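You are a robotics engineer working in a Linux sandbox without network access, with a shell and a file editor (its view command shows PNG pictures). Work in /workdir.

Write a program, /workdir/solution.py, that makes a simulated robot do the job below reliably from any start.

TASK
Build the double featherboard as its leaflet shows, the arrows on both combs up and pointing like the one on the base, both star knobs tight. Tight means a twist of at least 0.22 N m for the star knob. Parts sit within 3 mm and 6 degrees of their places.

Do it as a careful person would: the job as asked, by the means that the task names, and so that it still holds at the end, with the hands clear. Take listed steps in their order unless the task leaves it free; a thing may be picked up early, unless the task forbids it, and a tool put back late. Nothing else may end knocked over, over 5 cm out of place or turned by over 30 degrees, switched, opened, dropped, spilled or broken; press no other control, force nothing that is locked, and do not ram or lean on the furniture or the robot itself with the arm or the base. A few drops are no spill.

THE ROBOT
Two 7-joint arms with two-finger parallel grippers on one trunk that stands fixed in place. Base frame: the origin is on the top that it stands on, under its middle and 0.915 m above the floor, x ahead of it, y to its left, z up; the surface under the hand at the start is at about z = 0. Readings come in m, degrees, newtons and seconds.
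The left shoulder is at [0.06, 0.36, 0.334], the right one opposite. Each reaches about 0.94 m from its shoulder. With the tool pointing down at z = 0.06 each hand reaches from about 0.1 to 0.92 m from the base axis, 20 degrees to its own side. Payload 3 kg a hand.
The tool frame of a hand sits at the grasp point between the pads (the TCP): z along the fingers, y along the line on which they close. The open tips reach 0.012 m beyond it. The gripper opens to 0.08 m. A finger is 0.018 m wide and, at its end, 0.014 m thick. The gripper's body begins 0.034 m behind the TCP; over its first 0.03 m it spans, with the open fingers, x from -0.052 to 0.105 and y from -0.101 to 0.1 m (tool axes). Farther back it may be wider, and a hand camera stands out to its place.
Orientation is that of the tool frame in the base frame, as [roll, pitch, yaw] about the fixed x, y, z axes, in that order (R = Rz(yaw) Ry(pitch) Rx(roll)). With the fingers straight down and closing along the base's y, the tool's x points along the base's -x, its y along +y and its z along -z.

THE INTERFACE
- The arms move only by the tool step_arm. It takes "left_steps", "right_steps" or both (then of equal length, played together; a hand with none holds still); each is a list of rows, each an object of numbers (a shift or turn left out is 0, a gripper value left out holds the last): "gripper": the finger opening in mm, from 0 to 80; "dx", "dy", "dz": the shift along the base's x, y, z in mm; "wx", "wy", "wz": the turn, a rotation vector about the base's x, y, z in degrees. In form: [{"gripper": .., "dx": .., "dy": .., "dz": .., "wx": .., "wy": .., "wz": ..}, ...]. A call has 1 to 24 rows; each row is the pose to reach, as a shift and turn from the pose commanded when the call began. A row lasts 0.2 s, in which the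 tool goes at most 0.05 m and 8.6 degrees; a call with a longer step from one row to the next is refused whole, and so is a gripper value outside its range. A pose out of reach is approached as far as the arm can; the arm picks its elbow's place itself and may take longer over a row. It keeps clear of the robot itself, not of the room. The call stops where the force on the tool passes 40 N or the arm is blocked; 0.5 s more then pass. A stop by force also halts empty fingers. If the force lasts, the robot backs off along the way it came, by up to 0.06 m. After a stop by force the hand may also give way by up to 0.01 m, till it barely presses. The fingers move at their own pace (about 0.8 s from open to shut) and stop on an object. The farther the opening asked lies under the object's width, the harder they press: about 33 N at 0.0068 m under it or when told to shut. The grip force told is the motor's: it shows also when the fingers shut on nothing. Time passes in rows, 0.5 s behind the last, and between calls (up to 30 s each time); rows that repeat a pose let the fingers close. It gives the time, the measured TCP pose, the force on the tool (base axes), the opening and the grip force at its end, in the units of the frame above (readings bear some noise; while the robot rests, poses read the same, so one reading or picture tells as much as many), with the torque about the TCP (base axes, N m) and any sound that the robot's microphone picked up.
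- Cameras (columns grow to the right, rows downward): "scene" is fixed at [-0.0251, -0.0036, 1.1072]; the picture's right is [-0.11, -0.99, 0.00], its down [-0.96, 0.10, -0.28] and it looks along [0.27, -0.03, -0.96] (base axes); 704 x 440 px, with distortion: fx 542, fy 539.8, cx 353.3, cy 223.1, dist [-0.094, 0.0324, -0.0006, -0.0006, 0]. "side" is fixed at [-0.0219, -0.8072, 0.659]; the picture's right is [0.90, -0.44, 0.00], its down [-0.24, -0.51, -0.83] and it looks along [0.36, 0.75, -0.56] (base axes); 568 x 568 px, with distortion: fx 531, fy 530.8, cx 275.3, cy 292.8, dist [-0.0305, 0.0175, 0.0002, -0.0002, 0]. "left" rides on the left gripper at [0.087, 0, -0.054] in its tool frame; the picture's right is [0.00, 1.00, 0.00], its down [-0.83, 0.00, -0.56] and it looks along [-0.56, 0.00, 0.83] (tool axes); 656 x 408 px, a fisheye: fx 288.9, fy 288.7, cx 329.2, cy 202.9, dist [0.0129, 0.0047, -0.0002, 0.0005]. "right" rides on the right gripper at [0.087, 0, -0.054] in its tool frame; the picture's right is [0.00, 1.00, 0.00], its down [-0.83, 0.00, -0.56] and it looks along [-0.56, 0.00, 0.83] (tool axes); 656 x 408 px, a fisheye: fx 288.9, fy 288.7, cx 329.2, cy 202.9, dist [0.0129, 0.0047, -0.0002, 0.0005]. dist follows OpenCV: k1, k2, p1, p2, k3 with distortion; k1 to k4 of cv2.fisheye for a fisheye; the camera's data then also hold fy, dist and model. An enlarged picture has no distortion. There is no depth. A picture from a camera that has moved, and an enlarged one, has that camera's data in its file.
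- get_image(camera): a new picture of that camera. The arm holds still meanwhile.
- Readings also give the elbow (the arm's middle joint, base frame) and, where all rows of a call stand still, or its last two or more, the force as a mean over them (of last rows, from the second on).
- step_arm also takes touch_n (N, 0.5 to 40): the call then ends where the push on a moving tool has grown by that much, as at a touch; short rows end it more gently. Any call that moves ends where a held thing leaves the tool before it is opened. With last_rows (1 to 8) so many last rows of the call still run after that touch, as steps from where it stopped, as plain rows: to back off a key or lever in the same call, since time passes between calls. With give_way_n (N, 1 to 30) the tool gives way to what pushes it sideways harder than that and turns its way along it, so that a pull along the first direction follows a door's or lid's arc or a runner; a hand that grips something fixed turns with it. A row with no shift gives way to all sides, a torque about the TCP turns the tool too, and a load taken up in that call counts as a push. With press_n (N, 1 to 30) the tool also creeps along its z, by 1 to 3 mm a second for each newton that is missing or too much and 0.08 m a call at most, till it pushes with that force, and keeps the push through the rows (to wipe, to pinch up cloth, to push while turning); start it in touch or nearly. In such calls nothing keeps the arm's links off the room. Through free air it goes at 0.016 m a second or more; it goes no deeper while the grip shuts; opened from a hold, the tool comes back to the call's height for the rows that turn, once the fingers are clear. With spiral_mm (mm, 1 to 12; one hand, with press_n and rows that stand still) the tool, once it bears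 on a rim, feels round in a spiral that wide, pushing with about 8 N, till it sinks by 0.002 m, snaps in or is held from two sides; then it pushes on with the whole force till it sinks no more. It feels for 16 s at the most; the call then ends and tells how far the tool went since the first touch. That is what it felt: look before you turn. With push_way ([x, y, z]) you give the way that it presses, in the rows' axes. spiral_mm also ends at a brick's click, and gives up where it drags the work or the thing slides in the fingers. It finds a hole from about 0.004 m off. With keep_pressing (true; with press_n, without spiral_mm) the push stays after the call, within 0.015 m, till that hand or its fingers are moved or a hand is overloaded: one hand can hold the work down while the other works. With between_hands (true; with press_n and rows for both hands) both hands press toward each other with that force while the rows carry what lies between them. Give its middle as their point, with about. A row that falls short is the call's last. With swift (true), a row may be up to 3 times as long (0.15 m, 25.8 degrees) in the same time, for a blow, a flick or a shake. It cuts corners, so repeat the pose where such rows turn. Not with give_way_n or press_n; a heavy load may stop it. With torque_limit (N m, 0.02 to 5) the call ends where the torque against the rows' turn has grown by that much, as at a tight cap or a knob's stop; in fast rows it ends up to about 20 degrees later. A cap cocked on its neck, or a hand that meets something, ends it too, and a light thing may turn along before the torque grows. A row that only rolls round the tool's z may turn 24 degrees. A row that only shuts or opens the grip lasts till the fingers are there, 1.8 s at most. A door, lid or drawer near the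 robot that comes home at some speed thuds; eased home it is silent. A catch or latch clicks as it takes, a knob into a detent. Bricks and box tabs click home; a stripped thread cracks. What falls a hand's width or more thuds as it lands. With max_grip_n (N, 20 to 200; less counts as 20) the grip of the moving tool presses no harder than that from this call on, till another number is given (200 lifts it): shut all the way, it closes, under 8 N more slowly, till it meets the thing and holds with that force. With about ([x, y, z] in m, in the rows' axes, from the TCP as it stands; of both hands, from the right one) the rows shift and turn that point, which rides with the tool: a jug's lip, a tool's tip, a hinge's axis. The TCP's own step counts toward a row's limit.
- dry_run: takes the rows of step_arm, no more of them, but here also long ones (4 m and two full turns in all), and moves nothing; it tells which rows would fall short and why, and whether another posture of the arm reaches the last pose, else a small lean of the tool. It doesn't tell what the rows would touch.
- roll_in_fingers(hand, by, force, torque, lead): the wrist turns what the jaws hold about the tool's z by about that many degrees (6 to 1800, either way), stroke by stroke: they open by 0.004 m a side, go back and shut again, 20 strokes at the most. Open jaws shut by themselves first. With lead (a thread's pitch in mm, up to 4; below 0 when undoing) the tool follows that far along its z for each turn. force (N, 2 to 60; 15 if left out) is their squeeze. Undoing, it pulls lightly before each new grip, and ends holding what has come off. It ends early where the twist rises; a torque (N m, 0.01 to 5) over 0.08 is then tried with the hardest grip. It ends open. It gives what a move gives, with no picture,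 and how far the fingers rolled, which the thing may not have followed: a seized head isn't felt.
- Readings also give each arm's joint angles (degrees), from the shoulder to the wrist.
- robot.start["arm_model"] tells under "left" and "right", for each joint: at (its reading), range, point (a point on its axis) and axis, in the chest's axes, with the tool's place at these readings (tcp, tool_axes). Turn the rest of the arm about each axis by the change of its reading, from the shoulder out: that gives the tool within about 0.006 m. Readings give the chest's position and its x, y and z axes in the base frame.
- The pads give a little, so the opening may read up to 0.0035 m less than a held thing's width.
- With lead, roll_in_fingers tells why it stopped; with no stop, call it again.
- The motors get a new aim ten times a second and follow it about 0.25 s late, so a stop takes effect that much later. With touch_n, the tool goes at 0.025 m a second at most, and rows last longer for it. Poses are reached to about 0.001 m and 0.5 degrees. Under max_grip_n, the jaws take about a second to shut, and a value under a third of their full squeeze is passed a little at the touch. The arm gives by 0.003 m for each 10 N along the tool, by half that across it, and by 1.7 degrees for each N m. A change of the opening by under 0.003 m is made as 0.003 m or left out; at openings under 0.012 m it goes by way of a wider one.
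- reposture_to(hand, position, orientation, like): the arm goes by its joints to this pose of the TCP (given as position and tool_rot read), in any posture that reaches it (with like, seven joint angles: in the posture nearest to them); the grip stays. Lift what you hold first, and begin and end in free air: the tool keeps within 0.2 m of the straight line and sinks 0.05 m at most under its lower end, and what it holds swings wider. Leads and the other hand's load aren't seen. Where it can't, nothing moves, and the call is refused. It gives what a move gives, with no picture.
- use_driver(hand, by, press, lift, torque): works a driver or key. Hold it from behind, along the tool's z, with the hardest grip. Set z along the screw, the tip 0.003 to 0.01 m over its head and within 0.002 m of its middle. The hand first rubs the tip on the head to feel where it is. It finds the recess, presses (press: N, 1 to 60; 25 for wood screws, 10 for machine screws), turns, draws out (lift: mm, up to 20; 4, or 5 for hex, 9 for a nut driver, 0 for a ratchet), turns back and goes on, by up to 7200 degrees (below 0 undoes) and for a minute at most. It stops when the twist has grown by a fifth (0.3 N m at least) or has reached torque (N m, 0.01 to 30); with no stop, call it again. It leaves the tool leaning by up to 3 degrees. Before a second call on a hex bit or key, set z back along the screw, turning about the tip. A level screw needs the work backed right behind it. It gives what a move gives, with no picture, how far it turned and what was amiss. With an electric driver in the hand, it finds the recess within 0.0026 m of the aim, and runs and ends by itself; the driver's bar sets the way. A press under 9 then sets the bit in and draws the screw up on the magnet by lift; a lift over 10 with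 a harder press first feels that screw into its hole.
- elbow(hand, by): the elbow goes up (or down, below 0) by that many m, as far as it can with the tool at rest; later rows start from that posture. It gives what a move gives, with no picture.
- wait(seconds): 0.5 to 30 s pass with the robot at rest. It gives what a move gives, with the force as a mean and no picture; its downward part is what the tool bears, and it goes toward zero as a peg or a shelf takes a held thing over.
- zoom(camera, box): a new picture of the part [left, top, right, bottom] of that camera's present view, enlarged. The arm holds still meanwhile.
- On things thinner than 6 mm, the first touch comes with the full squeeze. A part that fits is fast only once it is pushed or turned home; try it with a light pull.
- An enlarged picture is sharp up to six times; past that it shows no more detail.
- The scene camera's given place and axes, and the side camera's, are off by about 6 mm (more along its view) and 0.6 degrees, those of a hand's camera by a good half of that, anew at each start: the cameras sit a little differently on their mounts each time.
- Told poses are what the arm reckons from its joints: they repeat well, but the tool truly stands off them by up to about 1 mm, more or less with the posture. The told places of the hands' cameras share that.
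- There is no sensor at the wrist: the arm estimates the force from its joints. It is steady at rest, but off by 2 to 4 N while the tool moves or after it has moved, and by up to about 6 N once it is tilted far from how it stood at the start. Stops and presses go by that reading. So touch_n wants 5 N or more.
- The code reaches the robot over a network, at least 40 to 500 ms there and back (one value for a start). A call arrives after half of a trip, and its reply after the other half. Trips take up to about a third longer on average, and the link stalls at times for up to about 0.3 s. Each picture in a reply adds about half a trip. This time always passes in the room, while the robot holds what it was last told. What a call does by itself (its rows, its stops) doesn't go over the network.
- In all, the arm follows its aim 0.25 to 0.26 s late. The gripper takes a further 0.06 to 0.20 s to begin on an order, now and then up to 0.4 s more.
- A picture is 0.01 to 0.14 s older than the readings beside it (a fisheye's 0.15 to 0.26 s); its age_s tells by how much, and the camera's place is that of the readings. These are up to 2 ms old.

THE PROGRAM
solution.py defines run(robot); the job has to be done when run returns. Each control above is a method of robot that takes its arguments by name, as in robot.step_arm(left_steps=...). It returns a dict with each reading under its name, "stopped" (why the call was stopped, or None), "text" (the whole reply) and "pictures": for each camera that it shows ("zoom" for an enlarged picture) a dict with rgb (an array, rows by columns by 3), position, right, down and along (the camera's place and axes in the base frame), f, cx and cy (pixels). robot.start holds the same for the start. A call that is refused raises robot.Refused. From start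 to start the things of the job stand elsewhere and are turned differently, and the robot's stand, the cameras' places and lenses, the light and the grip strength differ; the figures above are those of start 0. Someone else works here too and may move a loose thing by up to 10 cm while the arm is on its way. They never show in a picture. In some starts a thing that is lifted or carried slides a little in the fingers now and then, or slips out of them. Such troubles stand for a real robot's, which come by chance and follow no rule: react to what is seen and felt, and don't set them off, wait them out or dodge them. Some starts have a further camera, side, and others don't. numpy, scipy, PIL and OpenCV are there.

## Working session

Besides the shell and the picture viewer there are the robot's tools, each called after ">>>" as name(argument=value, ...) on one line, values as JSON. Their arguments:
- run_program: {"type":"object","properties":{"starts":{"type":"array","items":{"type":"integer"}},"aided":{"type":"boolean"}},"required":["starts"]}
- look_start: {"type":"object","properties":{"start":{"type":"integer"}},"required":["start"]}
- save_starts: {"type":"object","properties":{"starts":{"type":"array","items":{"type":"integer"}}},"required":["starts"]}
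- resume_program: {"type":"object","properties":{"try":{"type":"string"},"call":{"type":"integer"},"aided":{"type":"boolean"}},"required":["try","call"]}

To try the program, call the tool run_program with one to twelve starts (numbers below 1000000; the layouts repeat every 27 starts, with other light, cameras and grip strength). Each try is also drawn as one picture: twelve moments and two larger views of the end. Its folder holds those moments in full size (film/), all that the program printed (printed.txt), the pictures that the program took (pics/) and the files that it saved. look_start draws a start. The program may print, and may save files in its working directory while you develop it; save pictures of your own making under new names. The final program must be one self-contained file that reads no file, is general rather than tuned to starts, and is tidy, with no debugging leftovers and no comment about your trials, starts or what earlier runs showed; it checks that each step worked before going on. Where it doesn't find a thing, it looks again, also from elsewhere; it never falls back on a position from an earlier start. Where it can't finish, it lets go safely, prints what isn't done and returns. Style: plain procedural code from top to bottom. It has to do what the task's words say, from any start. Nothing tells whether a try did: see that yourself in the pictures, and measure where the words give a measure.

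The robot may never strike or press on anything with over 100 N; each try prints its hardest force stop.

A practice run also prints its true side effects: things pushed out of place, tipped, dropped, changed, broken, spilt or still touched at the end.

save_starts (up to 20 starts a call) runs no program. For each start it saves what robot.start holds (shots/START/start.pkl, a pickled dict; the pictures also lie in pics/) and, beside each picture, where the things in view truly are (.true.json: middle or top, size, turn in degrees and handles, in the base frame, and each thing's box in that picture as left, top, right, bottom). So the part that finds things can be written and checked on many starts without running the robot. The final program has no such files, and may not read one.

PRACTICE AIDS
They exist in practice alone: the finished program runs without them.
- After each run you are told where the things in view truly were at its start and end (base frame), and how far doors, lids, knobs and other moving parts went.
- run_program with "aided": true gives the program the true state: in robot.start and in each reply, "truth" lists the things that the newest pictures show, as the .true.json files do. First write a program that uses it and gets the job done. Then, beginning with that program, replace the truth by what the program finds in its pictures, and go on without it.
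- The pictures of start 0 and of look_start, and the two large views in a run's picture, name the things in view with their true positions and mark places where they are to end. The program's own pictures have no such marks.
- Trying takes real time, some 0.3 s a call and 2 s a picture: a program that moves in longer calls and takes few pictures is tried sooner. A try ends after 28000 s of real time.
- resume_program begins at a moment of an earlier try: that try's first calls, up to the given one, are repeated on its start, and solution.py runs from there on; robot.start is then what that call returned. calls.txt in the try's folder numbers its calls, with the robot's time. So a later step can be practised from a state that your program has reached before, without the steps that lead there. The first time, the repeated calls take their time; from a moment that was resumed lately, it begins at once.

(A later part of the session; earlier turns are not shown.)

View /workdir/viz/a.png

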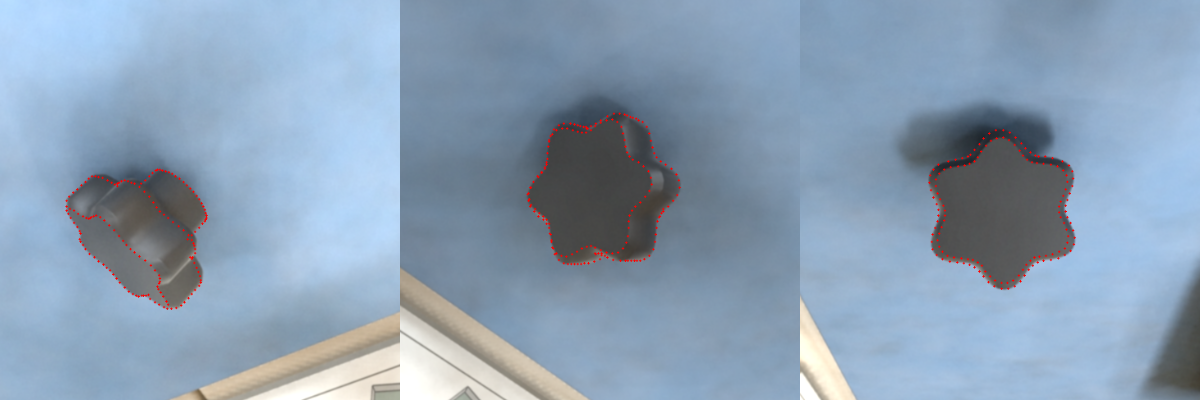

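>>> run_program(starts=[155,135,136,137,138,139,140,141,142,143,144,145])

```text
start 155: the program ran to its end; ended at 866 s after 503 calls; force stops 0; side effects: none; picture: runs/038_start155/film.png
truly, at the start (base frame, m): maple featherboard comb middle [0.235, 0.334, 0.027], turned -90.0 degrees; aluminium spacer middle [0.429, -0.085, 0.022], turned -52.0 degrees; brass washer middle [0.22, -0.135, 0.021], turned 180.0 degrees; maple featherboard comb middle [0.365, 0.334, 0.027], turned -90.0 degrees; aluminium spacer middle [0.164, -0.071, 0.022], turned -31.0 degrees; brass washer middle [0.31, -0.135, 0.021], turned 180.0 degrees; star knob middle [0.39, -0.003, 0.024], turned -178.0 degrees; star knob middle [0.24, -0.274, 0.024], turned 62.0 degrees; featherboard leaflet middle [0.582, 0.353, 0.133], turned -90.0 degrees; trivet leaflet middle [0.581, -0.1, 0.133], turned -90.0 degrees; blue kit board middle [0.31, 0.1, 0.01], turned -90.0 degrees; featherboard base middle [0.237, 0.1, 0.051], turned -90.0 degrees; ear defenders middle [0.53, -0.416, 0.041], turned -90.0 degrees
truly, at the end (base frame, m): maple featherboard comb middle [0.275, 0.101, 0.035], turned -91.0 degrees; aluminium spacer middle [0.26, 0.146, 0.052], turned -8.0 degrees; brass washer middle [0.26, 0.146, 0.077], turned -36.0 degrees; maple featherboard comb middle [0.275, 0.099, 0.069], turned -92.0 degrees; aluminium spacer middle [0.259, 0.056, 0.052], turned 118.0 degrees; brass washer middle [0.259, 0.056, 0.077], turned 43.0 degrees; star knob middle [0.26, 0.146, 0.09], turned 26.0 degrees; star knob middle [0.259, 0.056, 0.09], turned 167.0 degrees; fixings box latch middle [0.414, -0.591, 0.141], turned to 0.0 degrees (shut 0.0, open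 100.0); steel bench weight middle [0.27, -0.541, 0.101], turned -90.0 degrees; featherboard leaflet middle [0.582, 0.353, 0.133], turned -90.0 degrees; ear defenders middle [0.53, -0.416, 0.041], turned -90.0 degrees; dowel box lid middle [0.27, -0.541, 0.068], turned -96.0 degrees; hinge middle [0.48, -0.645, 0.093], turned -90.0 degrees; fixings box lid middle [0.48, -0.741, 0.15], turned -90.0 degrees; dowel box middle [0.27, -0.541, 0.03], turned -96.0 degrees
truly, parts that move: fixings box latch turns from 0 (shut) to 100 (open) degrees: 0 at the start, 0 to 0 on the way, 0 at the end
The featherboard is built and both knobs are tight.

start 135: the program ran to its end; ended at 894 s after 513 calls; force stops 0; side effects: none; picture: runs/038_start135/film.png
truly, at the start (base frame, m): maple featherboard comb middle [0.285, 0.234, 0.027], turned -90.0 degrees; aluminium spacer middle [0.45, -0.34, 0.022], turned -113.0 degrees; brass washer middle [0.27, -0.235, 0.021], turned 180.0 degrees; maple featherboard comb middle [0.415, 0.234, 0.027], turned -90.0 degrees; aluminium spacer middle [0.311, -0.369, 0.022], turned -108.0 degrees; brass washer middle [0.36, -0.235, 0.021], turned 180.0 degrees; star knob middle [0.211, -0.208, 0.024], turned -163.0 degrees; star knob middle [0.367, -0.086, 0.024], turned 94.0 degrees; trivet leaflet middle [0.631, -0.2, 0.133], turned -90.0 degrees; featherboard leaflet middle [0.638, 0.24, 0.133], turned -91.0 degrees; blue kit board middle [0.36, 0.0, 0.01], turned -90.0 degrees; ear defenders middle [0.58, -0.516, 0.041], turned -90.0 degrees; steel bench weight middle [0.32, -0.641, 0.101], turned -90.0 degrees; fixings box latch middle [0.464, -0.691, 0.141], turned to 0.0 degrees (shut 0.0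, open 100.0); featherboard base middle [0.287, 0.0, 0.051], turned -90.0 degrees; dowel box lid middle [0.32, -0.641, 0.068], turned -96.0 degrees
truly, at the end (base frame, m): maple featherboard comb middle [0.323, 0.001, 0.035], turned -90.0 degrees; aluminium spacer middle [0.309, 0.046, 0.052], turned -52.0 degrees; brass washer middle [0.309, 0.046, 0.077], turned -167.0 degrees; maple featherboard comb middle [0.322, 0.001, 0.069], turned -90.0 degrees; aluminium spacer middle [0.309, -0.044, 0.052], turned -77.0 degrees; brass washer middle [0.309, -0.044, 0.077], turned -151.0 degrees; star knob middle [0.31, -0.044, 0.09], turned 164.0 degrees; star knob middle [0.309, 0.046, 0.09], turned -109.0 degrees; fixings box latch middle [0.464, -0.691, 0.141], turned to 0.0 degrees (shut 0.0, open 100.0); steel bench weight middle [0.32, -0.641, 0.101], turned -90.0 degrees; ear defenders middle [0.58, -0.516, 0.041], turned -90.0 degrees; dowel box lid middle [0.32, -0.641, 0.068], turned -96.0 degrees; featherboard leaflet middle [0.638, 0.24, 0.133], turned -91.0 degrees; trivet leaflet middle [0.631, -0.2, 0.133], turned -90.0 degrees; dowel box middle [0.32, -0.641, 0.03], turned -96.0 degrees; hinge middle [0.53, -0.745, 0.093], turned -90.0 degrees
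truly, parts that move: fixings box latch turns from 0 (shut) to 100 (open) degrees: 0 at the start, 0 to 0 on the way, 0 at the end
At the first knob: the right hand got no proper hold of a knob
The featherboard is built and both knobs are tight.

start 136: the program ran to its end; ended at 922 s after 526 calls; force stops 0; side effects: none; picture: runs/038_start136/film.png
truly, at the start (base frame, m): maple featherboard comb middle [0.285, 0.234, 0.027], turned -90.0 degrees; aluminium spacer middle [0.211, -0.323, 0.022], turned -127.0 degrees; brass washer middle [0.27, -0.235, 0.021], turned 180.0 degrees; maple featherboard comb middle [0.415, 0.234, 0.027], turned -90.0 degrees; aluminium spacer middle [0.463, -0.011, 0.022], turned 173.0 degrees; brass washer middle [0.36, -0.235, 0.021], turned 180.0 degrees; star knob middle [0.364, -0.393, 0.012], turned 167.0 degrees; star knob middle [0.453, -0.073, 0.024], turned -97.0 degrees; trivet leaflet middle [0.631, -0.2, 0.133], turned -90.0 degrees; featherboard leaflet middle [0.631, 0.24, 0.133], turned -90.0 degrees; ear defenders middle [0.58, -0.516, 0.041], turned -90.0 degrees; blue kit board middle [0.36, 0.0, 0.01], turned -90.0 degrees; fixings box latch middle [0.464, -0.691, 0.141], turned to 0.0 degrees (shut 0.0, open 100.0); steel bench weight middle [0.32, -0.641, 0.101], turned -90.0 degrees; featherboard base middle [0.287, 0.0, 0.051], turned -90.0 degrees; dowel box lid middle [0.32, -0.641, 0.068], turned -96.0 degrees
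truly, at the end (base frame, m): maple featherboard comb middle [0.325, 0.001, 0.035], turned -91.0 degrees; aluminium spacer middle [0.309, -0.043, 0.052], turned 7.0 degrees; brass washer middle [0.31, 0.046, 0.077], turned -121.0 degrees; maple featherboard comb middle [0.326, 0.0, 0.069], turned -92.0 degrees; aluminium spacer middle [0.31, 0.046, 0.052], turned 158.0 degrees; brass washer middle [0.309, -0.043, 0.077], turned -101.0 degrees; star knob middle [0.309, -0.044, 0.09], turned -118.0 degrees; star knob middle [0.311, 0.046, 0.09], turned 73.0 degrees; fixings box latch middle [0.464, -0.691, 0.141], turned to 0.0 degrees (shut 0.0, open 100.0); steel bench weight middle [0.32, -0.641, 0.101], turned -90.0 degrees; ear defenders middle [0.58, -0.516, 0.041], turned -90.0 degrees; dowel box lid middle [0.32, -0.641, 0.068], turned -96.0 degrees; featherboard leaflet middle [0.631, 0.24, 0.133], turned -90.0 degrees; trivet leaflet middle [0.631, -0.2, 0.133], turned -90.0 degrees; dowel box middle [0.32, -0.641, 0.03], turned -96.0 degrees; hinge middle [0.53, -0.745, 0.093], turned -90.0 degrees
truly, parts that move: fixings box latch turns from 0 (shut) to 100 (open) degrees: 0 at the start, 0 to 0 on the way, 0 at the end
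The featherboard is built and both knobs are tight.

start 137: the program ran to its end; ended at 1060 s after 593 calls; force stops 0; side effects: none; picture: runs/038_start137/film.png
truly, at the start (base frame, m): maple featherboard comb middle [0.285, 0.234, 0.027], turned -90.0 degrees; aluminium spacer middle [0.488, 0.09, 0.022], turned -10.0 degrees; brass washer middle [0.27, -0.235, 0.021], turned 180.0 degrees; maple featherboard comb middle [0.415, 0.234, 0.027], turned -90.0 degrees; aluminium spacer middle [0.379, 0.124, 0.022], turned 119.0 degrees; brass washer middle [0.36, -0.235, 0.021], turned 180.0 degrees; star knob middle [0.304, -0.286, 0.024], turned -104.0 degrees; star knob middle [0.419, -0.235, 0.024], turned -52.0 degrees; featherboard leaflet middle [0.631, 0.24, 0.133], turned -90.0 degrees; trivet leaflet middle [0.631, -0.2, 0.133], turned -90.0 degrees; ear defenders middle [0.58, -0.516, 0.041], turned -90.0 degrees; fixings box latch middle [0.464, -0.691, 0.141], turned to 0.0 degrees (shut 0.0, open 100.0); steel bench weight middle [0.32, -0.641, 0.101], turned -90.0 degrees; blue kit board middle [0.36, 0.0, 0.01], turned -90.0 degrees
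truly, at the end (base frame, m): maple featherboard comb middle [0.324, 0.0, 0.035], turned -91.0 degrees; aluminium spacer middle [0.308, -0.043, 0.052], turned 17.0 degrees; brass washer middle [0.31, 0.047, 0.077], turned -152.0 degrees; maple featherboard comb middle [0.325, 0.001, 0.069], turned -92.0 degrees; aluminium spacer middle [0.31, 0.047, 0.052], turned 92.0 degrees; brass washer middle [0.308, -0.043, 0.077], turned -152.0 degrees; star knob middle [0.309, -0.043, 0.09], turned -136.0 degrees; star knob middle [0.31, 0.047, 0.09], turned 131.0 degrees; fixings box latch middle [0.464, -0.691, 0.141], turned to 0.0 degrees (shut 0.0, open 100.0); steel bench weight middle [0.32, -0.641, 0.101], turned -90.0 degrees; ear defenders middle [0.58, -0.516, 0.041], turned -90.0 degrees; dowel box lid middle [0.32, -0.641, 0.068], turned -96.0 degrees; featherboard leaflet middle [0.631, 0.24, 0.133], turned -90.0 degrees; trivet leaflet middle [0.631, -0.2, 0.133], turned -90.0 degrees; dowel box middle [0.32, -0.641, 0.03], turned -96.0 degrees
truly, parts that move: fixings box latch turns from 0 (shut) to 100 (open) degrees: 0 at the start, 0 to 0 on the way, 0 at the end
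At the first spacer: the left hand got no proper hold of a spacer
At the second washer: the washer cannot be fitted as it sits in the hand
The featherboard is built and both knobs are tight.

start 138: the program ran to its end; ended at 1048 s after 649 calls; force stops 0; side effects: none; picture: runs/038_start138/film.png
truly, at the start (base frame, m): maple featherboard comb middle [0.235, 0.284, 0.027], turned -90.0 degrees; aluminium spacer middle [0.169, 0.116, 0.022], turned -87.0 degrees; brass washer middle [0.22, -0.185, 0.021], turned 180.0 degrees; maple featherboard comb middle [0.365, 0.284, 0.027], turned -90.0 degrees; aluminium spacer middle [0.332, -0.081, 0.022], turned 117.0 degrees; brass washer middle [0.31, -0.185, 0.021], turned 180.0 degrees; star knob middle [0.266, -0.37, 0.018], turned 76.0 degrees; star knob middle [0.384, -0.023, 0.024], turned -150.0 degrees; trivet leaflet middle [0.581, -0.15, 0.133], turned -90.0 degrees; featherboard leaflet middle [0.581, 0.29, 0.133], turned -90.0 degrees; ear defenders middle [0.53, -0.466, 0.041], turned -90.0 degrees; blue kit board middle [0.31, 0.05, 0.01], turned -90.0 degrees; fixings box latch middle [0.414, -0.641, 0.141], turned to 0.0 degrees (shut 0.0, open 100.0); featherboard base middle [0.237, 0.05, 0.051], turned -90.0 degrees; steel bench weight middle [0.27, -0.591, 0.101], turned -90.0 degrees; dowel box lid middle [0.27, -0.591, 0.068], turned -96.0 degrees
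truly, at the end (base frame, m): maple featherboard comb middle [0.274, 0.05, 0.035], turned -90.0 degrees; aluminium spacer middle [0.259, 0.005, 0.052], turned -105.0 degrees; brass washer middle [0.26, 0.095, 0.077], turned -151.0 degrees; maple featherboard comb middle [0.274, 0.049, 0.069], turned -91.0 degrees; aluminium spacer middle [0.261, 0.095, 0.052], turned 134.0 degrees; brass washer middle [0.259, 0.005, 0.077], turned -94.0 degrees; star knob middle [0.261, 0.095, 0.09], turned 50.0 degrees; star knob middle [0.259, 0.005, 0.09], turned 161.0 degrees; fixings box latch middle [0.414, -0.641, 0.141], turned to 0.0 degrees (shut 0.0, open 100.0); ear defenders middle [0.53, -0.466, 0.041], turned -90.0 degrees; featherboard leaflet middle [0.581, 0.29, 0.133], turned -90.0 degrees; steel bench weight middle [0.27, -0.591, 0.101], turned -90.0 degrees; dowel box lid middle [0.27, -0.591, 0.068], turned -96.0 degrees; hinge middle [0.48, -0.695, 0.093], turned -90.0 degrees; dowel box middle [0.27, -0.591, 0.03], turned -96.0 degrees; trivet leaflet middle [0.581, -0.15, 0.133], turned -90.0 degrees
truly, parts that move: fixings box latch turns from 0 (shut) to 100 (open) degrees: 0 at the start, 0 to 0 on the way, 0 at the end
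At the second washer: a washer slipped out of the left hand
The featherboard is built and both knobs are tight.

start 139: the program ran to its end; ended at 993 s after 553 calls; force stops 0; side effects: none; picture: runs/038_start139/film.png
truly, at the start (base frame, m): maple featherboard comb middle [0.235, 0.334, 0.027], turned -90.0 degrees; aluminium spacer middle [0.338, 0.028, 0.022], turned 109.0 degrees; brass washer middle [0.22, -0.135, 0.021], turned 180.0 degrees; maple featherboard comb middle [0.365, 0.334, 0.027], turned -90.0 degrees; aluminium spacer middle [0.332, 0.082, 0.022], turned -38.0 degrees; brass washer middle [0.31, -0.135, 0.021], turned 180.0 degrees; star knob middle [0.372, -0.037, 0.024], turned 39.0 degrees; star knob middle [0.184, -0.055, 0.024], turned -38.0 degrees; trivet leaflet middle [0.581, -0.1, 0.133], turned -90.0 degrees; featherboard leaflet middle [0.584, 0.341, 0.133], turned -91.0 degrees; blue kit board middle [0.31, 0.1, 0.01], turned -90.0 degrees; featherboard base middle [0.237, 0.1, 0.051], turned -90.0 degrees; ear defenders middle [0.53, -0.416, 0.041], turned -90.0 degrees
truly, at the end (base frame, m): maple featherboard comb middle [0.275, 0.099, 0.035], turned -91.0 degrees; aluminium spacer middle [0.262, 0.145, 0.052], turned 107.0 degrees; brass washer middle [0.261, 0.145, 0.077], turned -5.0 degrees; maple featherboard comb middle [0.277, 0.099, 0.069], turned -92.0 degrees; aluminium spacer middle [0.261, 0.055, 0.052], turned 38.0 degrees; brass washer middle [0.26, 0.056, 0.077], turned 123.0 degrees; star knob middle [0.261, 0.055, 0.09], turned -162.0 degrees; star knob middle [0.262, 0.145, 0.09], turned -41.0 degrees; fixings box latch middle [0.414, -0.591, 0.141], turned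 to 0.0 degrees (shut 0.0, open 100.0); steel bench weight middle [0.27, -0.541, 0.101], turned -90.0 degrees; featherboard leaflet middle [0.584, 0.341, 0.133], turned -91.0 degrees; ear defenders middle [0.53, -0.416, 0.041], turned -90.0 degrees; dowel box lid middle [0.27, -0.541, 0.068], turned -96.0 degrees; hinge middle [0.48, -0.645, 0.093], turned -90.0 degrees; fixings box lid middle [0.48, -0.741, 0.15], turned -90.0 degrees; dowel box middle [0.27, -0.541, 0.03], turned -96.0 degrees
truly, parts that move: fixings box latch turns from 0 (shut) to 100 (open) degrees: 0 at the start, 0 to 0 on the way, 0 at the end
The featherboard is built and both knobs are tight.

start 140: the program ran to its end; ended at 914 s after 525 calls; force stops 0; side effects: none; picture: runs/038_start140/film.png
truly, at the start (base frame, m): maple featherboard comb middle [0.235, 0.284, 0.027], turned -90.0 degrees; aluminium spacer middle [0.455, -0.032, 0.022], turned 143.0 degrees; brass washer middle [0.22, -0.185, 0.021], turned 180.0 degrees; maple featherboard comb middle [0.365, 0.284, 0.027], turned -90.0 degrees; aluminium spacer middle [0.313, -0.287, 0.022], turned 113.0 degrees; brass washer middle [0.31, -0.185, 0.021], turned 180.0 degrees; star knob middle [0.393, -0.298, 0.024], turned 76.0 degrees; star knob middle [0.446, -0.088, 0.024], turned -107.0 degrees; ear defenders middle [0.53, -0.466, 0.041], turned -90.0 degrees; featherboard leaflet middle [0.581, 0.29, 0.133], turned -90.0 degrees; fixings box latch middle [0.414, -0.641, 0.141], turned to 0.0 degrees (shut 0.0, open 100.0); trivet leaflet middle [0.581, -0.15, 0.133], turned -90.0 degrees; steel bench weight middle [0.27, -0.591, 0.101], turned -90.0 degrees; dowel box lid middle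 [0.27, -0.591, 0.068], turned -96.0 degrees; hinge middle [0.48, -0.695, 0.093], turned -90.0 degrees; blue kit board middle [0.31, 0.05, 0.01], turned -90.0 degrees
truly, at the end (base frame, m): maple featherboard comb middle [0.275, 0.052, 0.035], turned -90.0 degrees; aluminium spacer middle [0.26, 0.008, 0.052], turned 96.0 degrees; brass washer middle [0.26, 0.098, 0.077], turned -167.0 degrees; maple featherboard comb middle [0.275, 0.051, 0.069], turned -92.0 degrees; aluminium spacer middle [0.261, 0.098, 0.052], turned 138.0 degrees; brass washer middle [0.26, 0.009, 0.077], turned 111.0 degrees; star knob middle [0.261, 0.098, 0.09], turned -95.0 degrees; star knob middle [0.26, 0.008, 0.09], turned 74.0 degrees; fixings box latch middle [0.414, -0.641, 0.141], turned to 0.0 degrees (shut 0.0, open 100.0); ear defenders middle [0.53, -0.466, 0.041], turned -90.0 degrees; featherboard leaflet middle [0.581, 0.29, 0.133], turned -90.0 degrees; steel bench weight middle [0.27, -0.591, 0.101], turned -90.0 degrees; dowel box lid middle [0.27, -0.591, 0.068], turned -96.0 degrees; hinge middle [0.48, -0.695, 0.093], turned -90.0 degrees; dowel box middle [0.27, -0.591, 0.03], turned -96.0 degrees; trivet leaflet middle [0.581, -0.15, 0.133], turned -90.0 degrees
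truly, parts that move: fixings box latch turns from 0 (shut) to 100 (open) degrees: 0 at the start, 0 to 0 on the way, 0 at the end
At the first spacer: the left hand got no proper hold of a spacer
At the first washer: the arm fell short
The featherboard is built and both knobs are tight.

start 141: the program ran to its end; ended at 1109 s after 566 calls; force stops 0; side effects: none; picture: runs/038_start141/film.png
truly, at the start (base frame, m): maple featherboard comb middle [0.285, 0.234, 0.027], turned -90.0 degrees; aluminium spacer middle [0.335, -0.404, 0.011], turned -175.0 degrees; brass washer middle [0.27, -0.235, 0.021], turned 180.0 degrees; maple featherboard comb middle [0.415, 0.234, 0.027], turned -90.0 degrees; aluminium spacer middle [0.414, 0.112, 0.022], turned -52.0 degrees; brass washer middle [0.36, -0.235, 0.021], turned 180.0 degrees; star knob middle [0.431, -0.274, 0.024], turned 50.0 degrees; star knob middle [0.241, -0.317, 0.024], turned 80.0 degrees; featherboard leaflet middle [0.631, 0.245, 0.133], turned -89.0 degrees; trivet leaflet middle [0.631, -0.2, 0.133], turned -90.0 degrees; ear defenders middle [0.58, -0.516, 0.041], turned -90.0 degrees; blue kit board middle [0.36, 0.0, 0.01], turned -90.0 degrees; featherboard base middle [0.287, 0.0, 0.051], turned -90.0 degrees; fixings box latch middle [0.464, -0.691, 0.141], turned to 0.0 degrees (shut 0.0, open 100.0); steel bench weight middle [0.32, -0.641, 0.101], turned -90.0 degrees
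truly, at the end (base frame, m): maple featherboard comb middle [0.325, -0.001, 0.035], turned -90.0 degrees; aluminium spacer middle [0.311, -0.046, 0.052], turned -90.0 degrees; brass washer middle [0.31, 0.045, 0.077], turned 179.0 degrees; maple featherboard comb middle [0.325, -0.001, 0.069], turned -90.0 degrees; aluminium spacer middle [0.311, 0.045, 0.052], turned 10.0 degrees; brass washer middle [0.31, -0.045, 0.077], turned -166.0 degrees; star knob middle [0.311, 0.045, 0.09], turned -111.0 degrees; star knob middle [0.311, -0.045, 0.09], turned -135.0 degrees; fixings box latch middle [0.464, -0.691, 0.141], turned to 0.0 degrees (shut 0.0, open 100.0); steel bench weight middle [0.32, -0.641, 0.101], turned -90.0 degrees; ear defenders middle [0.58, -0.516, 0.041], turned -90.0 degrees; dowel box lid middle [0.32, -0.641, 0.068], turned -96.0 degrees; featherboard leaflet middle [0.631, 0.245, 0.133], turned -89.0 degrees; trivet leaflet middle [0.631, -0.2, 0.133], turned -90.0 degrees; dowel box middle [0.32, -0.641, 0.03], turned -96.0 degrees
truly, parts that move: fixings box latch turns from 0 (shut) to 100 (open) degrees: 0 at the start, 0 to 0 on the way, 0 at the end
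At the second washer: a washer slipped out of the right hand
At the second knob: a knob slipped out of the right hand
The featherboard is built and both knobs are tight.

start 142: the program ran to its end; ended at 893 s after 479 calls; force stops 0; side effects: none; picture: runs/038_start142/film.png
truly, at the start (base frame, m): maple featherboard comb middle [0.285, 0.334, 0.027], turned -90.0 degrees; aluminium spacer middle [0.319, -0.016, 0.022], turned 31.0 degrees; brass washer middle [0.27, -0.135, 0.021], turned 180.0 degrees; maple featherboard comb middle [0.415, 0.334, 0.027], turned -90.0 degrees; aluminium spacer middle [0.325, 0.229, 0.022], turned 37.0 degrees; brass washer middle [0.36, -0.135, 0.021], turned 180.0 degrees; star knob middle [0.239, -0.27, 0.024], turned -1.0 degrees; star knob middle [0.433, 0.012, 0.024], turned 38.0 degrees; trivet leaflet middle [0.631, -0.1, 0.133], turned -90.0 degrees; featherboard leaflet middle [0.638, 0.361, 0.133], turned -91.0 degrees; ear defenders middle [0.58, -0.416, 0.041], turned -90.0 degrees; blue kit board middle [0.36, 0.1, 0.01], turned -90.0 degrees; featherboard base middle [0.287, 0.1, 0.051], turned -90.0 degrees
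truly, at the end (base frame, m): maple featherboard comb middle [0.32, 0.104, 0.035], turned -92.0 degrees; aluminium spacer middle [0.307, 0.059, 0.052], turned -58.0 degrees; brass washer middle [0.309, 0.149, 0.077], turned -152.0 degrees; maple featherboard comb middle [0.324, 0.103, 0.069], turned -92.0 degrees; aluminium spacer middle [0.309, 0.149, 0.052], turned -8.0 degrees; brass washer middle [0.307, 0.06, 0.077], turned -12.0 degrees; star knob middle [0.307, 0.06, 0.09], turned 115.0 degrees; star knob middle [0.31, 0.15, 0.09], turned -158.0 degrees; fixings box latch middle [0.464, -0.591, 0.141], turned to 0.0 degrees (shut 0.0, open 100.0); steel bench weight middle [0.32, -0.541, 0.101], turned -90.0 degrees; dowel box lid middle [0.32, -0.541, 0.068], turned -96.0 degrees; ear defenders middle [0.58, -0.416, 0.041], turned -90.0 degrees; featherboard leaflet middle [0.638, 0.361, 0.133], turned -91.0 degrees; dowel box middle [0.32, -0.541, 0.03], turned -96.0 degrees; fixings box lid middle [0.53, -0.741, 0.15], turned -90.0 degrees; clear fixings box middle [0.524, -0.74, 0.111], turned -90.0 degrees
truly, parts that move: fixings box latch turns from 0 (shut) to 100 (open) degrees: 0 at the start, 0 to 0 on the way, 0 at the end
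The featherboard is built and both knobs are tight.

start 143: the program ran to its end; ended at 935 s after 528 calls; force stops 0; side effects: none; picture: runs/038_start143/film.png
truly, at the start (base frame, m): maple featherboard comb middle [0.285, 0.284, 0.027], turned -90.0 degrees; aluminium spacer middle [0.188, -0.127, 0.011], turned 90.0 degrees; brass washer middle [0.27, -0.185, 0.021], turned -180.0 degrees; maple featherboard comb middle [0.415, 0.284, 0.027], turned -90.0 degrees; aluminium spacer middle [0.193, 0.099, 0.01], turned -54.0 degrees; brass washer middle [0.36, -0.185, 0.021], turned -180.0 degrees; star knob middle [0.424, -0.113, 0.024], turned 62.0 degrees; star knob middle [0.452, -0.039, 0.024], turned 97.0 degrees; trivet leaflet middle [0.631, -0.15, 0.133], turned -90.0 degrees; featherboard leaflet middle [0.631, 0.29, 0.133], turned -90.0 degrees; blue kit board middle [0.36, 0.05, 0.01], turned -90.0 degrees; ear defenders middle [0.58, -0.466, 0.041], turned -90.0 degrees; featherboard base middle [0.287, 0.05, 0.051], turned -90.0 degrees
truly, at the end (base frame, m): maple featherboard comb middle [0.324, 0.051, 0.035], turned -91.0 degrees; aluminium spacer middle [0.309, 0.006, 0.052], turned -167.0 degrees; brass washer middle [0.311, 0.096, 0.077], turned -153.0 degrees; maple featherboard comb middle [0.324, 0.05, 0.069], turned -91.0 degrees; aluminium spacer middle [0.311, 0.096, 0.052], turned -54.0 degrees; brass washer middle [0.309, 0.007, 0.077], turned -153.0 degrees; star knob middle [0.31, 0.006, 0.09], turned -109.0 degrees; star knob middle [0.311, 0.096, 0.09], turned -97.0 degrees; fixings box latch middle [0.464, -0.641, 0.141], turned to 0.0 degrees (shut 0.0, open 100.0); steel bench weight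 middle [0.32, -0.591, 0.101], turned -90.0 degrees; ear defenders middle [0.58, -0.466, 0.041], turned -90.0 degrees; dowel box lid middle [0.32, -0.591, 0.068], turned -96.0 degrees; featherboard leaflet middle [0.631, 0.29, 0.133], turned -90.0 degrees; dowel box middle [0.32, -0.591, 0.03], turned -96.0 degrees; hinge middle [0.53, -0.695, 0.093], turned -90.0 degrees; fixings box lid middle [0.53, -0.791, 0.15], turned -90.0 degrees
truly, parts that move: fixings box latch turns from 0 (shut) to 100 (open) degrees: 0 at the start, 0 to 0 on the way, 0 at the end
At the second spacer: a spacer slipped out of the right hand
The featherboard is built and both knobs are tight.

start 144: the program ran to its end; ended at 853 s after 503 calls; force stops 0; side effects: none; picture: runs/038_start144/film.png
truly, at the start (base frame, m): maple featherboard comb middle [0.235, 0.334, 0.027], turned -90.0 degrees; aluminium spacer middle [0.419, 0.208, 0.022], turned 130.0 degrees; brass washer middle [0.22, -0.135, 0.021], turned 180.0 degrees; maple featherboard comb middle [0.365, 0.334, 0.027], turned -90.0 degrees; aluminium spacer middle [0.162, 0.237, 0.022], turned 18.0 degrees; brass washer middle [0.31, -0.135, 0.021], turned 180.0 degrees; star knob middle [0.349, -0.274, 0.024], turned -2.0 degrees; star knob middle [0.37, -0.157, 0.024], turned -123.0 degrees; trivet leaflet middle [0.581, -0.1, 0.133], turned -90.0 degrees; featherboard leaflet middle [0.581, 0.34, 0.133], turned -90.0 degrees; blue kit board middle [0.31, 0.1, 0.01], turned -90.0 degrees; ear defenders middle [0.53, -0.416, 0.041], turned -90.0 degrees; featherboard base middle [0.237, 0.1, 0.051], turned -90.0 degrees
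truly, at the end (base frame, m): maple featherboard comb middle [0.276, 0.1, 0.035], turned -90.0 degrees; aluminium spacer middle [0.26, 0.056, 0.052], turned 160.0 degrees; brass washer middle [0.26, 0.146, 0.077], turned 2.0 degrees; maple featherboard comb middle [0.276, 0.099, 0.069], turned -92.0 degrees; aluminium spacer middle [0.26, 0.146, 0.052], turned -88.0 degrees; brass washer middle [0.26, 0.057, 0.077], turned -42.0 degrees; star knob middle [0.261, 0.146, 0.09], turned 85.0 degrees; star knob middle [0.261, 0.056, 0.09], turned 25.0 degrees; fixings box latch middle [0.414, -0.591, 0.141], turned to 0.0 degrees (shut 0.0, open 100.0); steel bench weight middle [0.27, -0.541, 0.101], turned -90.0 degrees; featherboard leaflet middle [0.581, 0.34, 0.133], turned -90.0 degrees; ear defenders middle [0.53, -0.416, 0.041], turned -90.0 degrees; dowel box lid middle [0.27, -0.541, 0.068], turned -96.0 degrees; hinge middle [0.48, -0.645, 0.093], turned -90.0 degrees; fixings box lid middle [0.48, -0.741, 0.15], turned -90.0 degrees; dowel box middle [0.27, -0.541, 0.03], turned -96.0 degrees
truly, parts that move: fixings box latch turns from 0 (shut) to 100 (open) degrees: 0 at the start, 0 to 0 on the way, 0 at the end
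At the upper comb: stopped in row 2 (left hand): the arm was blocked (arm near the robot's body); the commanded pose is now the measured one
The featherboard is built and both knobs are tight.

start 145: the program ran to its end; ended at 954 s after 551 calls; force stops 0; side effects: none; picture: runs/038_start145/film.png
truly, at the start (base frame, m): maple featherboard comb middle [0.285, 0.384, 0.027], turned -90.0 degrees; aluminium spacer middle [0.494, 0.226, 0.022], turned 54.0 degrees; brass washer middle [0.27, -0.085, 0.021], turned -180.0 degrees; maple featherboard comb middle [0.415, 0.384, 0.027], turned -90.0 degrees; aluminium spacer middle [0.206, -0.199, 0.022], turned -157.0 degrees; brass washer middle [0.36, -0.085, 0.021], turned -180.0 degrees; star knob middle [0.174, 0.039, 0.018], turned 102.0 degrees; star knob middle [0.26, -0.179, 0.024], turned 57.0 degrees; trivet leaflet middle [0.631, -0.05, 0.133], turned -90.0 degrees; featherboard leaflet middle [0.641, 0.418, 0.133], turned -90.0 degrees; ear defenders middle [0.58, -0.366, 0.041], turned -90.0 degrees; blue kit board middle [0.36, 0.15, 0.01], turned -90.0 degrees
truly, at the end (base frame, m): maple featherboard comb middle [0.325, 0.15, 0.035], turned -90.0 degrees; aluminium spacer middle [0.311, 0.196, 0.052], turned 70.0 degrees; brass washer middle [0.311, 0.196, 0.077], turned 166.0 degrees; maple featherboard comb middle [0.324, 0.15, 0.069], turned -90.0 degrees; aluminium spacer middle [0.311, 0.106, 0.052], turned -8.0 degrees; brass washer middle [0.311, 0.106, 0.077], turned -150.0 degrees; star knob middle [0.311, 0.196, 0.09], turned -98.0 degrees; star knob middle [0.311, 0.106, 0.09], turned 51.0 degrees; fixings box latch middle [0.464, -0.541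, 0.141], turned to 0.0 degrees (shut 0.0, open 100.0); steel bench weight middle [0.32, -0.491, 0.101], turned -90.0 degrees; dowel box lid middle [0.32, -0.491, 0.068], turned -96.0 degrees; ear defenders middle [0.58, -0.366, 0.041], turned -90.0 degrees; featherboard leaflet middle [0.641, 0.418, 0.133], turned -90.0 degrees; fixings box lid middle [0.53, -0.691, 0.15], turned -90.0 degrees; dowel box middle [0.32, -0.491, 0.03], turned -96.0 degrees; clear fixings box middle [0.525, -0.69, 0.111], turned -90.0 degrees
truly, parts that move: fixings box latch turns from 0 (shut) to 100 (open) degrees: 0 at the start, 0 to 0 on the way, 0 at the end
The featherboard is built and both knobs are tight.
```

```bash
cd /workdir; echo 142; grep -E "centre|inspect.*comb|watch|seated|lowered|held.*comb" runs/038_start142/log.txt | cut -c1-170 | head -24; echo; echo 144; grep -B7 -A6 "^At " runs/038_start144/log.txt | cut -c1-220; echo; echo 140;  grep -B4 -A2 "^At " runs/038_start140/log.txt | cut -c1-260
```

```text
142
[67] held right comb 0.59 0.59 shift [-0.1994 -0.0277  0.0739] turn [ 0.1908 -0.0189  0.0197]
[78] lowered [ 0.2  0.5 71.1] None
[84] seated [-0.   0.6 16.5] goal 0.016 stopped in row 8 (right hand): the force on the tool changed by as much as was asked; the commanded pose now lies on the row's lin
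[85] held right comb 0.55 0.55 shift [ 0.2141 -0.1606 -0.2308] turn [0.0846 0.0646 0.0084]
[85] centre [-0.6  0.1 16.1] -0.06301986410674279
[90] inspect right lower comb 0.72 True off [-2.3  1.  -0. ] tilt 0.1 yaw -0.7
[125] lowered [ 0.1 45.6 71.7] None
[130] seated [-0.2 45.3 31.8] goal 0.034 None
[172] lowered [  0.2 -45.4  71.4] None
[177] seated [  0.3 -45.2  30.2] goal 0.032 None
[223] held left comb 0.45 0.53 shift [ 1.   0.6 -1. ] turn [-0.0951  0.2043 -0.4422]
[246] held right comb 0.37 0.56 shift [ 4.2 -0.4 -0. ] turn [-0.0868 -0.5275 -0.3012]
[258] lowered [-1.  -0.7 70.8] None
[261] seated [-0.9 -0.  50.3] goal 0.05 stopped in row 7 (right hand): the force on the tool changed by as much as was asked; the commanded pose now lies on the row's lin
[263] held right comb 0.51 0.59 shift [-0.287  -0.0384 -0.2832] turn [ 0.1508 -0.0168  0.0271]
[263] centre [-1.4 -0.  50.1] 0.10801704935183211
[269] inspect right upper comb 0.66 True off [-0.2 -0.   3.9] tilt 16.8 yaw 0.4
[309] lowered [ 0.3 45.2 71.4] None
[310] seated [ 0.2 45.2 67.8] goal 0.07 None
[355] lowered [ -0.1 -45.5  71.3] None
[357] seated [ -0.1 -45.1  68. ] goal 0.07 None
[402] lowered [  0.5 -45.   72.5] stopped in row 10 (left hand): the force on the tool changed by as much as was asked; the commanded pose now lies on the row's line, as 
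[610] watch 0.70 [ 1.4 -0.2 -0.4] tilt 1.0 yaw -0.9
[651] lowered [-0.3 45.9 78.4] stopped in row 7 (right hand): the force on the tool changed by as much as was asked; the commanded pose now lies on the row's line, as far

144
[279] centre [ 0.3 -4.  45.1] 1.5538581082925749
[286] base left 0.00 at [0.2587 0.0963 0.0125] moved [-1.2 -5.2  1. ] yaw 0.3
[286] base left 0.00 at [0.2542 0.0965 0.0119] moved [-5.8 -5.   0.4] yaw 1.3
[286] base left 0.00 at [0.2548 0.0915 0.0122] moved [ -5.1 -10.1   0.7] yaw 5.7
[286] held left comb 0.10 0.30 shift [ 4.1  0.3 -6. ] turn [ 0.7  7.5 -0.3]
[286] centre [-1.  -3.9 44.4] -0.053065282770959676
[292] STOP step_arm stopped in row 2 (left hand): the arm was blocked (arm near the robot's body); the commanded pose is now the measured one
At the upper comb: stopped in row 2 (left hand): the arm was blocked (arm near the robot's body); the commanded pose is now the measured one
[300] scan left [0.259  0.1001 0.012 ] [('knob', [349, -278, 12], 4, 0.53), ('knob', [368, -157, 23], 4, 0.62), ('washer', [308, -135, 21], 0, 0.87), ('washer', [218, -135, 21], 0, 0.94), ('base', [236, 101, 28], 0, 0.51
[318] base left 0.46 at [0.2589 0.1018 0.0119] moved [-0.5174  0.546   0.1291] yaw 0.3
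[318] inspect left upper comb 0.65 True off [-0.8  0.6  3.2] tilt 19.8 yaw 0.3
[318] on top left [('base', [236, 102, 28], 0, 0.51)]
[318] plan left washer plan_fitting lean 0 yaw -195 cost 20 331
[325] hover left washer 0.80 then 0.68 colour True at [ 0.2221 -0.1345  0.021 ] moved [ 4.5  0.4 -0. ] tilt 0

140
[91] inspect right lower comb 0.78 True off [-0.1  0.8  2.9] tilt 12.7 yaw -0.1
[91] plan left spacer plan_fitting lean 0 yaw -75 cost 5 250
[103] hover left spacer 0.84 then 0.84 colour False at [ 0.312 -0.285  0.022] moved [-0.1  1.8  0.2] tilt 0
[114] grasp left spacer True opening 0.0 off [ 0.0501  0.3139 -0.2792]
At the first spacer: the left hand got no proper hold of a spacer
[126] scan right [ 0.3121 -0.2868  0.012 ] [('comb', [363, 286, 27], 178, 0.54), ('base', [237, 50, 28], 0, 0.46), ('spacer', [455, -32, 22], 0, 0.71), ('knob', [450, -84, 12], 2, 0.51), ('knob', [393, -297, 24], 4, 0.44), ('washer', [310, -184, 21], 1, 0.91),
[126] plan right spacer plan_fitting lean 4 yaw -3 cost 89 259
--
[299] inspect right upper comb 0.72 True off [ 0.1 -0.4  2.8] tilt 15.3 yaw -0.1
[299] plan left washer plan_fitting lean 1 yaw -30 cost 33 284
[309] hover left washer 0.66 then 0.63 colour True at [ 0.3086 -0.1837  0.021 ] moved [-1.2  0.3  0.2] tilt 0
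[319] grasp left washer True opening 0.0233 off [0.2 1.  0.1]
At the first washer: the arm fell short
[324] held left washer 0.79 0.79 shift [-0.4399  0.1755  0.1199] turn [ 0.2913  0.4474 -0.0088]
[324] put down left washer tilt 1 at [ 0.2838 -0.2678  0.0131] lean 0
```

```bash
cd /workdir; echo 135;  grep -B4 -A2 "^At " runs/038_start135/log.txt | cut -c1-260; echo 137;  grep -B4 -A3 "^At " runs/038_start137/log.txt | cut -c1-300
```

```text
135
[364] inspect right second washer 0.72 True off [ 0.  -0.3  1. ] tilt 3.6 yaw -0.0
[364] plan right knob plan_fitting lean 0 yaw -30 cost 0 39
[369] hover right knob 0.58 then 0.57 colour True at [ 0.4066 -0.1583  0.024 ] moved [-0.9  1.7 -0.4] tilt 0
[380] grasp right knob True opening 0.0 off [-0.0606 -0.23    0.2202]
At the first knob: the right hand got no proper hold of a knob
[389] scan right [ 0.4075 -0.16    0.012 ] [('knob', [210, -208, 24], 0, 0.73), ('base', [286, 1, 28], 0, 0.41), ('knob', [471, -160, 24], 3, 0.65)]
[403] base right 0.55 at [0.3089 0.0003 0.0119] moved [-0.0228  0.0218 -0.088 ] yaw 0.1
137
[90] inspect right lower comb 0.73 True off [0.3 0.1 1.9] tilt 10.0 yaw 0.1
[90] plan left spacer plan_fitting lean 0 yaw -61 cost 1 109
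[98] hover left spacer 0.85 then 0.82 colour True at [0.3795 0.1247 0.022 ] moved [0.2 2.7 0. ] tilt 0
[110] grasp left spacer True opening 0.0 off [ 0.4955 -0.5982  0.2078]
At the first spacer: the left hand got no proper hold of a spacer
[119] scan left [0.3793 0.122  0.012 ] [('knob', [302, -286, 24], 3, 0.81), ('washer', [358, -235, 21], 0, 0.79), ('knob', [418, -234, 24], 3, 0.59), ('washer', [268, -235, 21], 0, 0.91), ('comb', [415, 234, 27], 179, 0.73), ('base', [287, 0, 28], 0, 0.59), ('spacer', [310, 110, 22], 9, 0.89), ('spa
[135] base left 0.55 at [0.3096 0.0001 0.0124] moved [0.0317 0.4507 0.3443] yaw -0.1
[135] inspect left first spacer 0.06 False off [4.4 0.2 3.5] tilt 17.4 yaw -0.0
--
[353] hover right washer 0.74 then 0.74 colour True at [ 0.3566 -0.2321  0.021 ] moved [-1.5  2.4 -0.1] tilt 0
[363] grasp right washer True opening 0.0232 off [-0.7  1.3 -0.5]
[372] base right 0.28 at [0.3073 0.0019 0.0121] moved [-1.  -0.8  0.3] yaw -0.7
[372] held right washer 0.30 0.90 shift [-10.7   0.2  -6.5] turn [ 0.1 28.2 -0.1]
At the second washer: the washer cannot be fitted as it sits in the hand
[376] held right washer 0.19 0.64 shift [ 7.9 -0.5 -2. ] turn [ 0.0491 -0.1053 -0.1043]
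[376] put down right washer tilt 48 at [ 0.3577 -0.158   0.0215] lean 20
[397] scan right [0.3083 0.0027 0.012 ] [('knob', [302, -286, 24], 3, 0.81), ('knob', [418, -234, 24], 3, 0.59), ('base', [283, 3, 28], 0, 0.59), ('washer', [355, -162, 13], 1, 0.85)]
```

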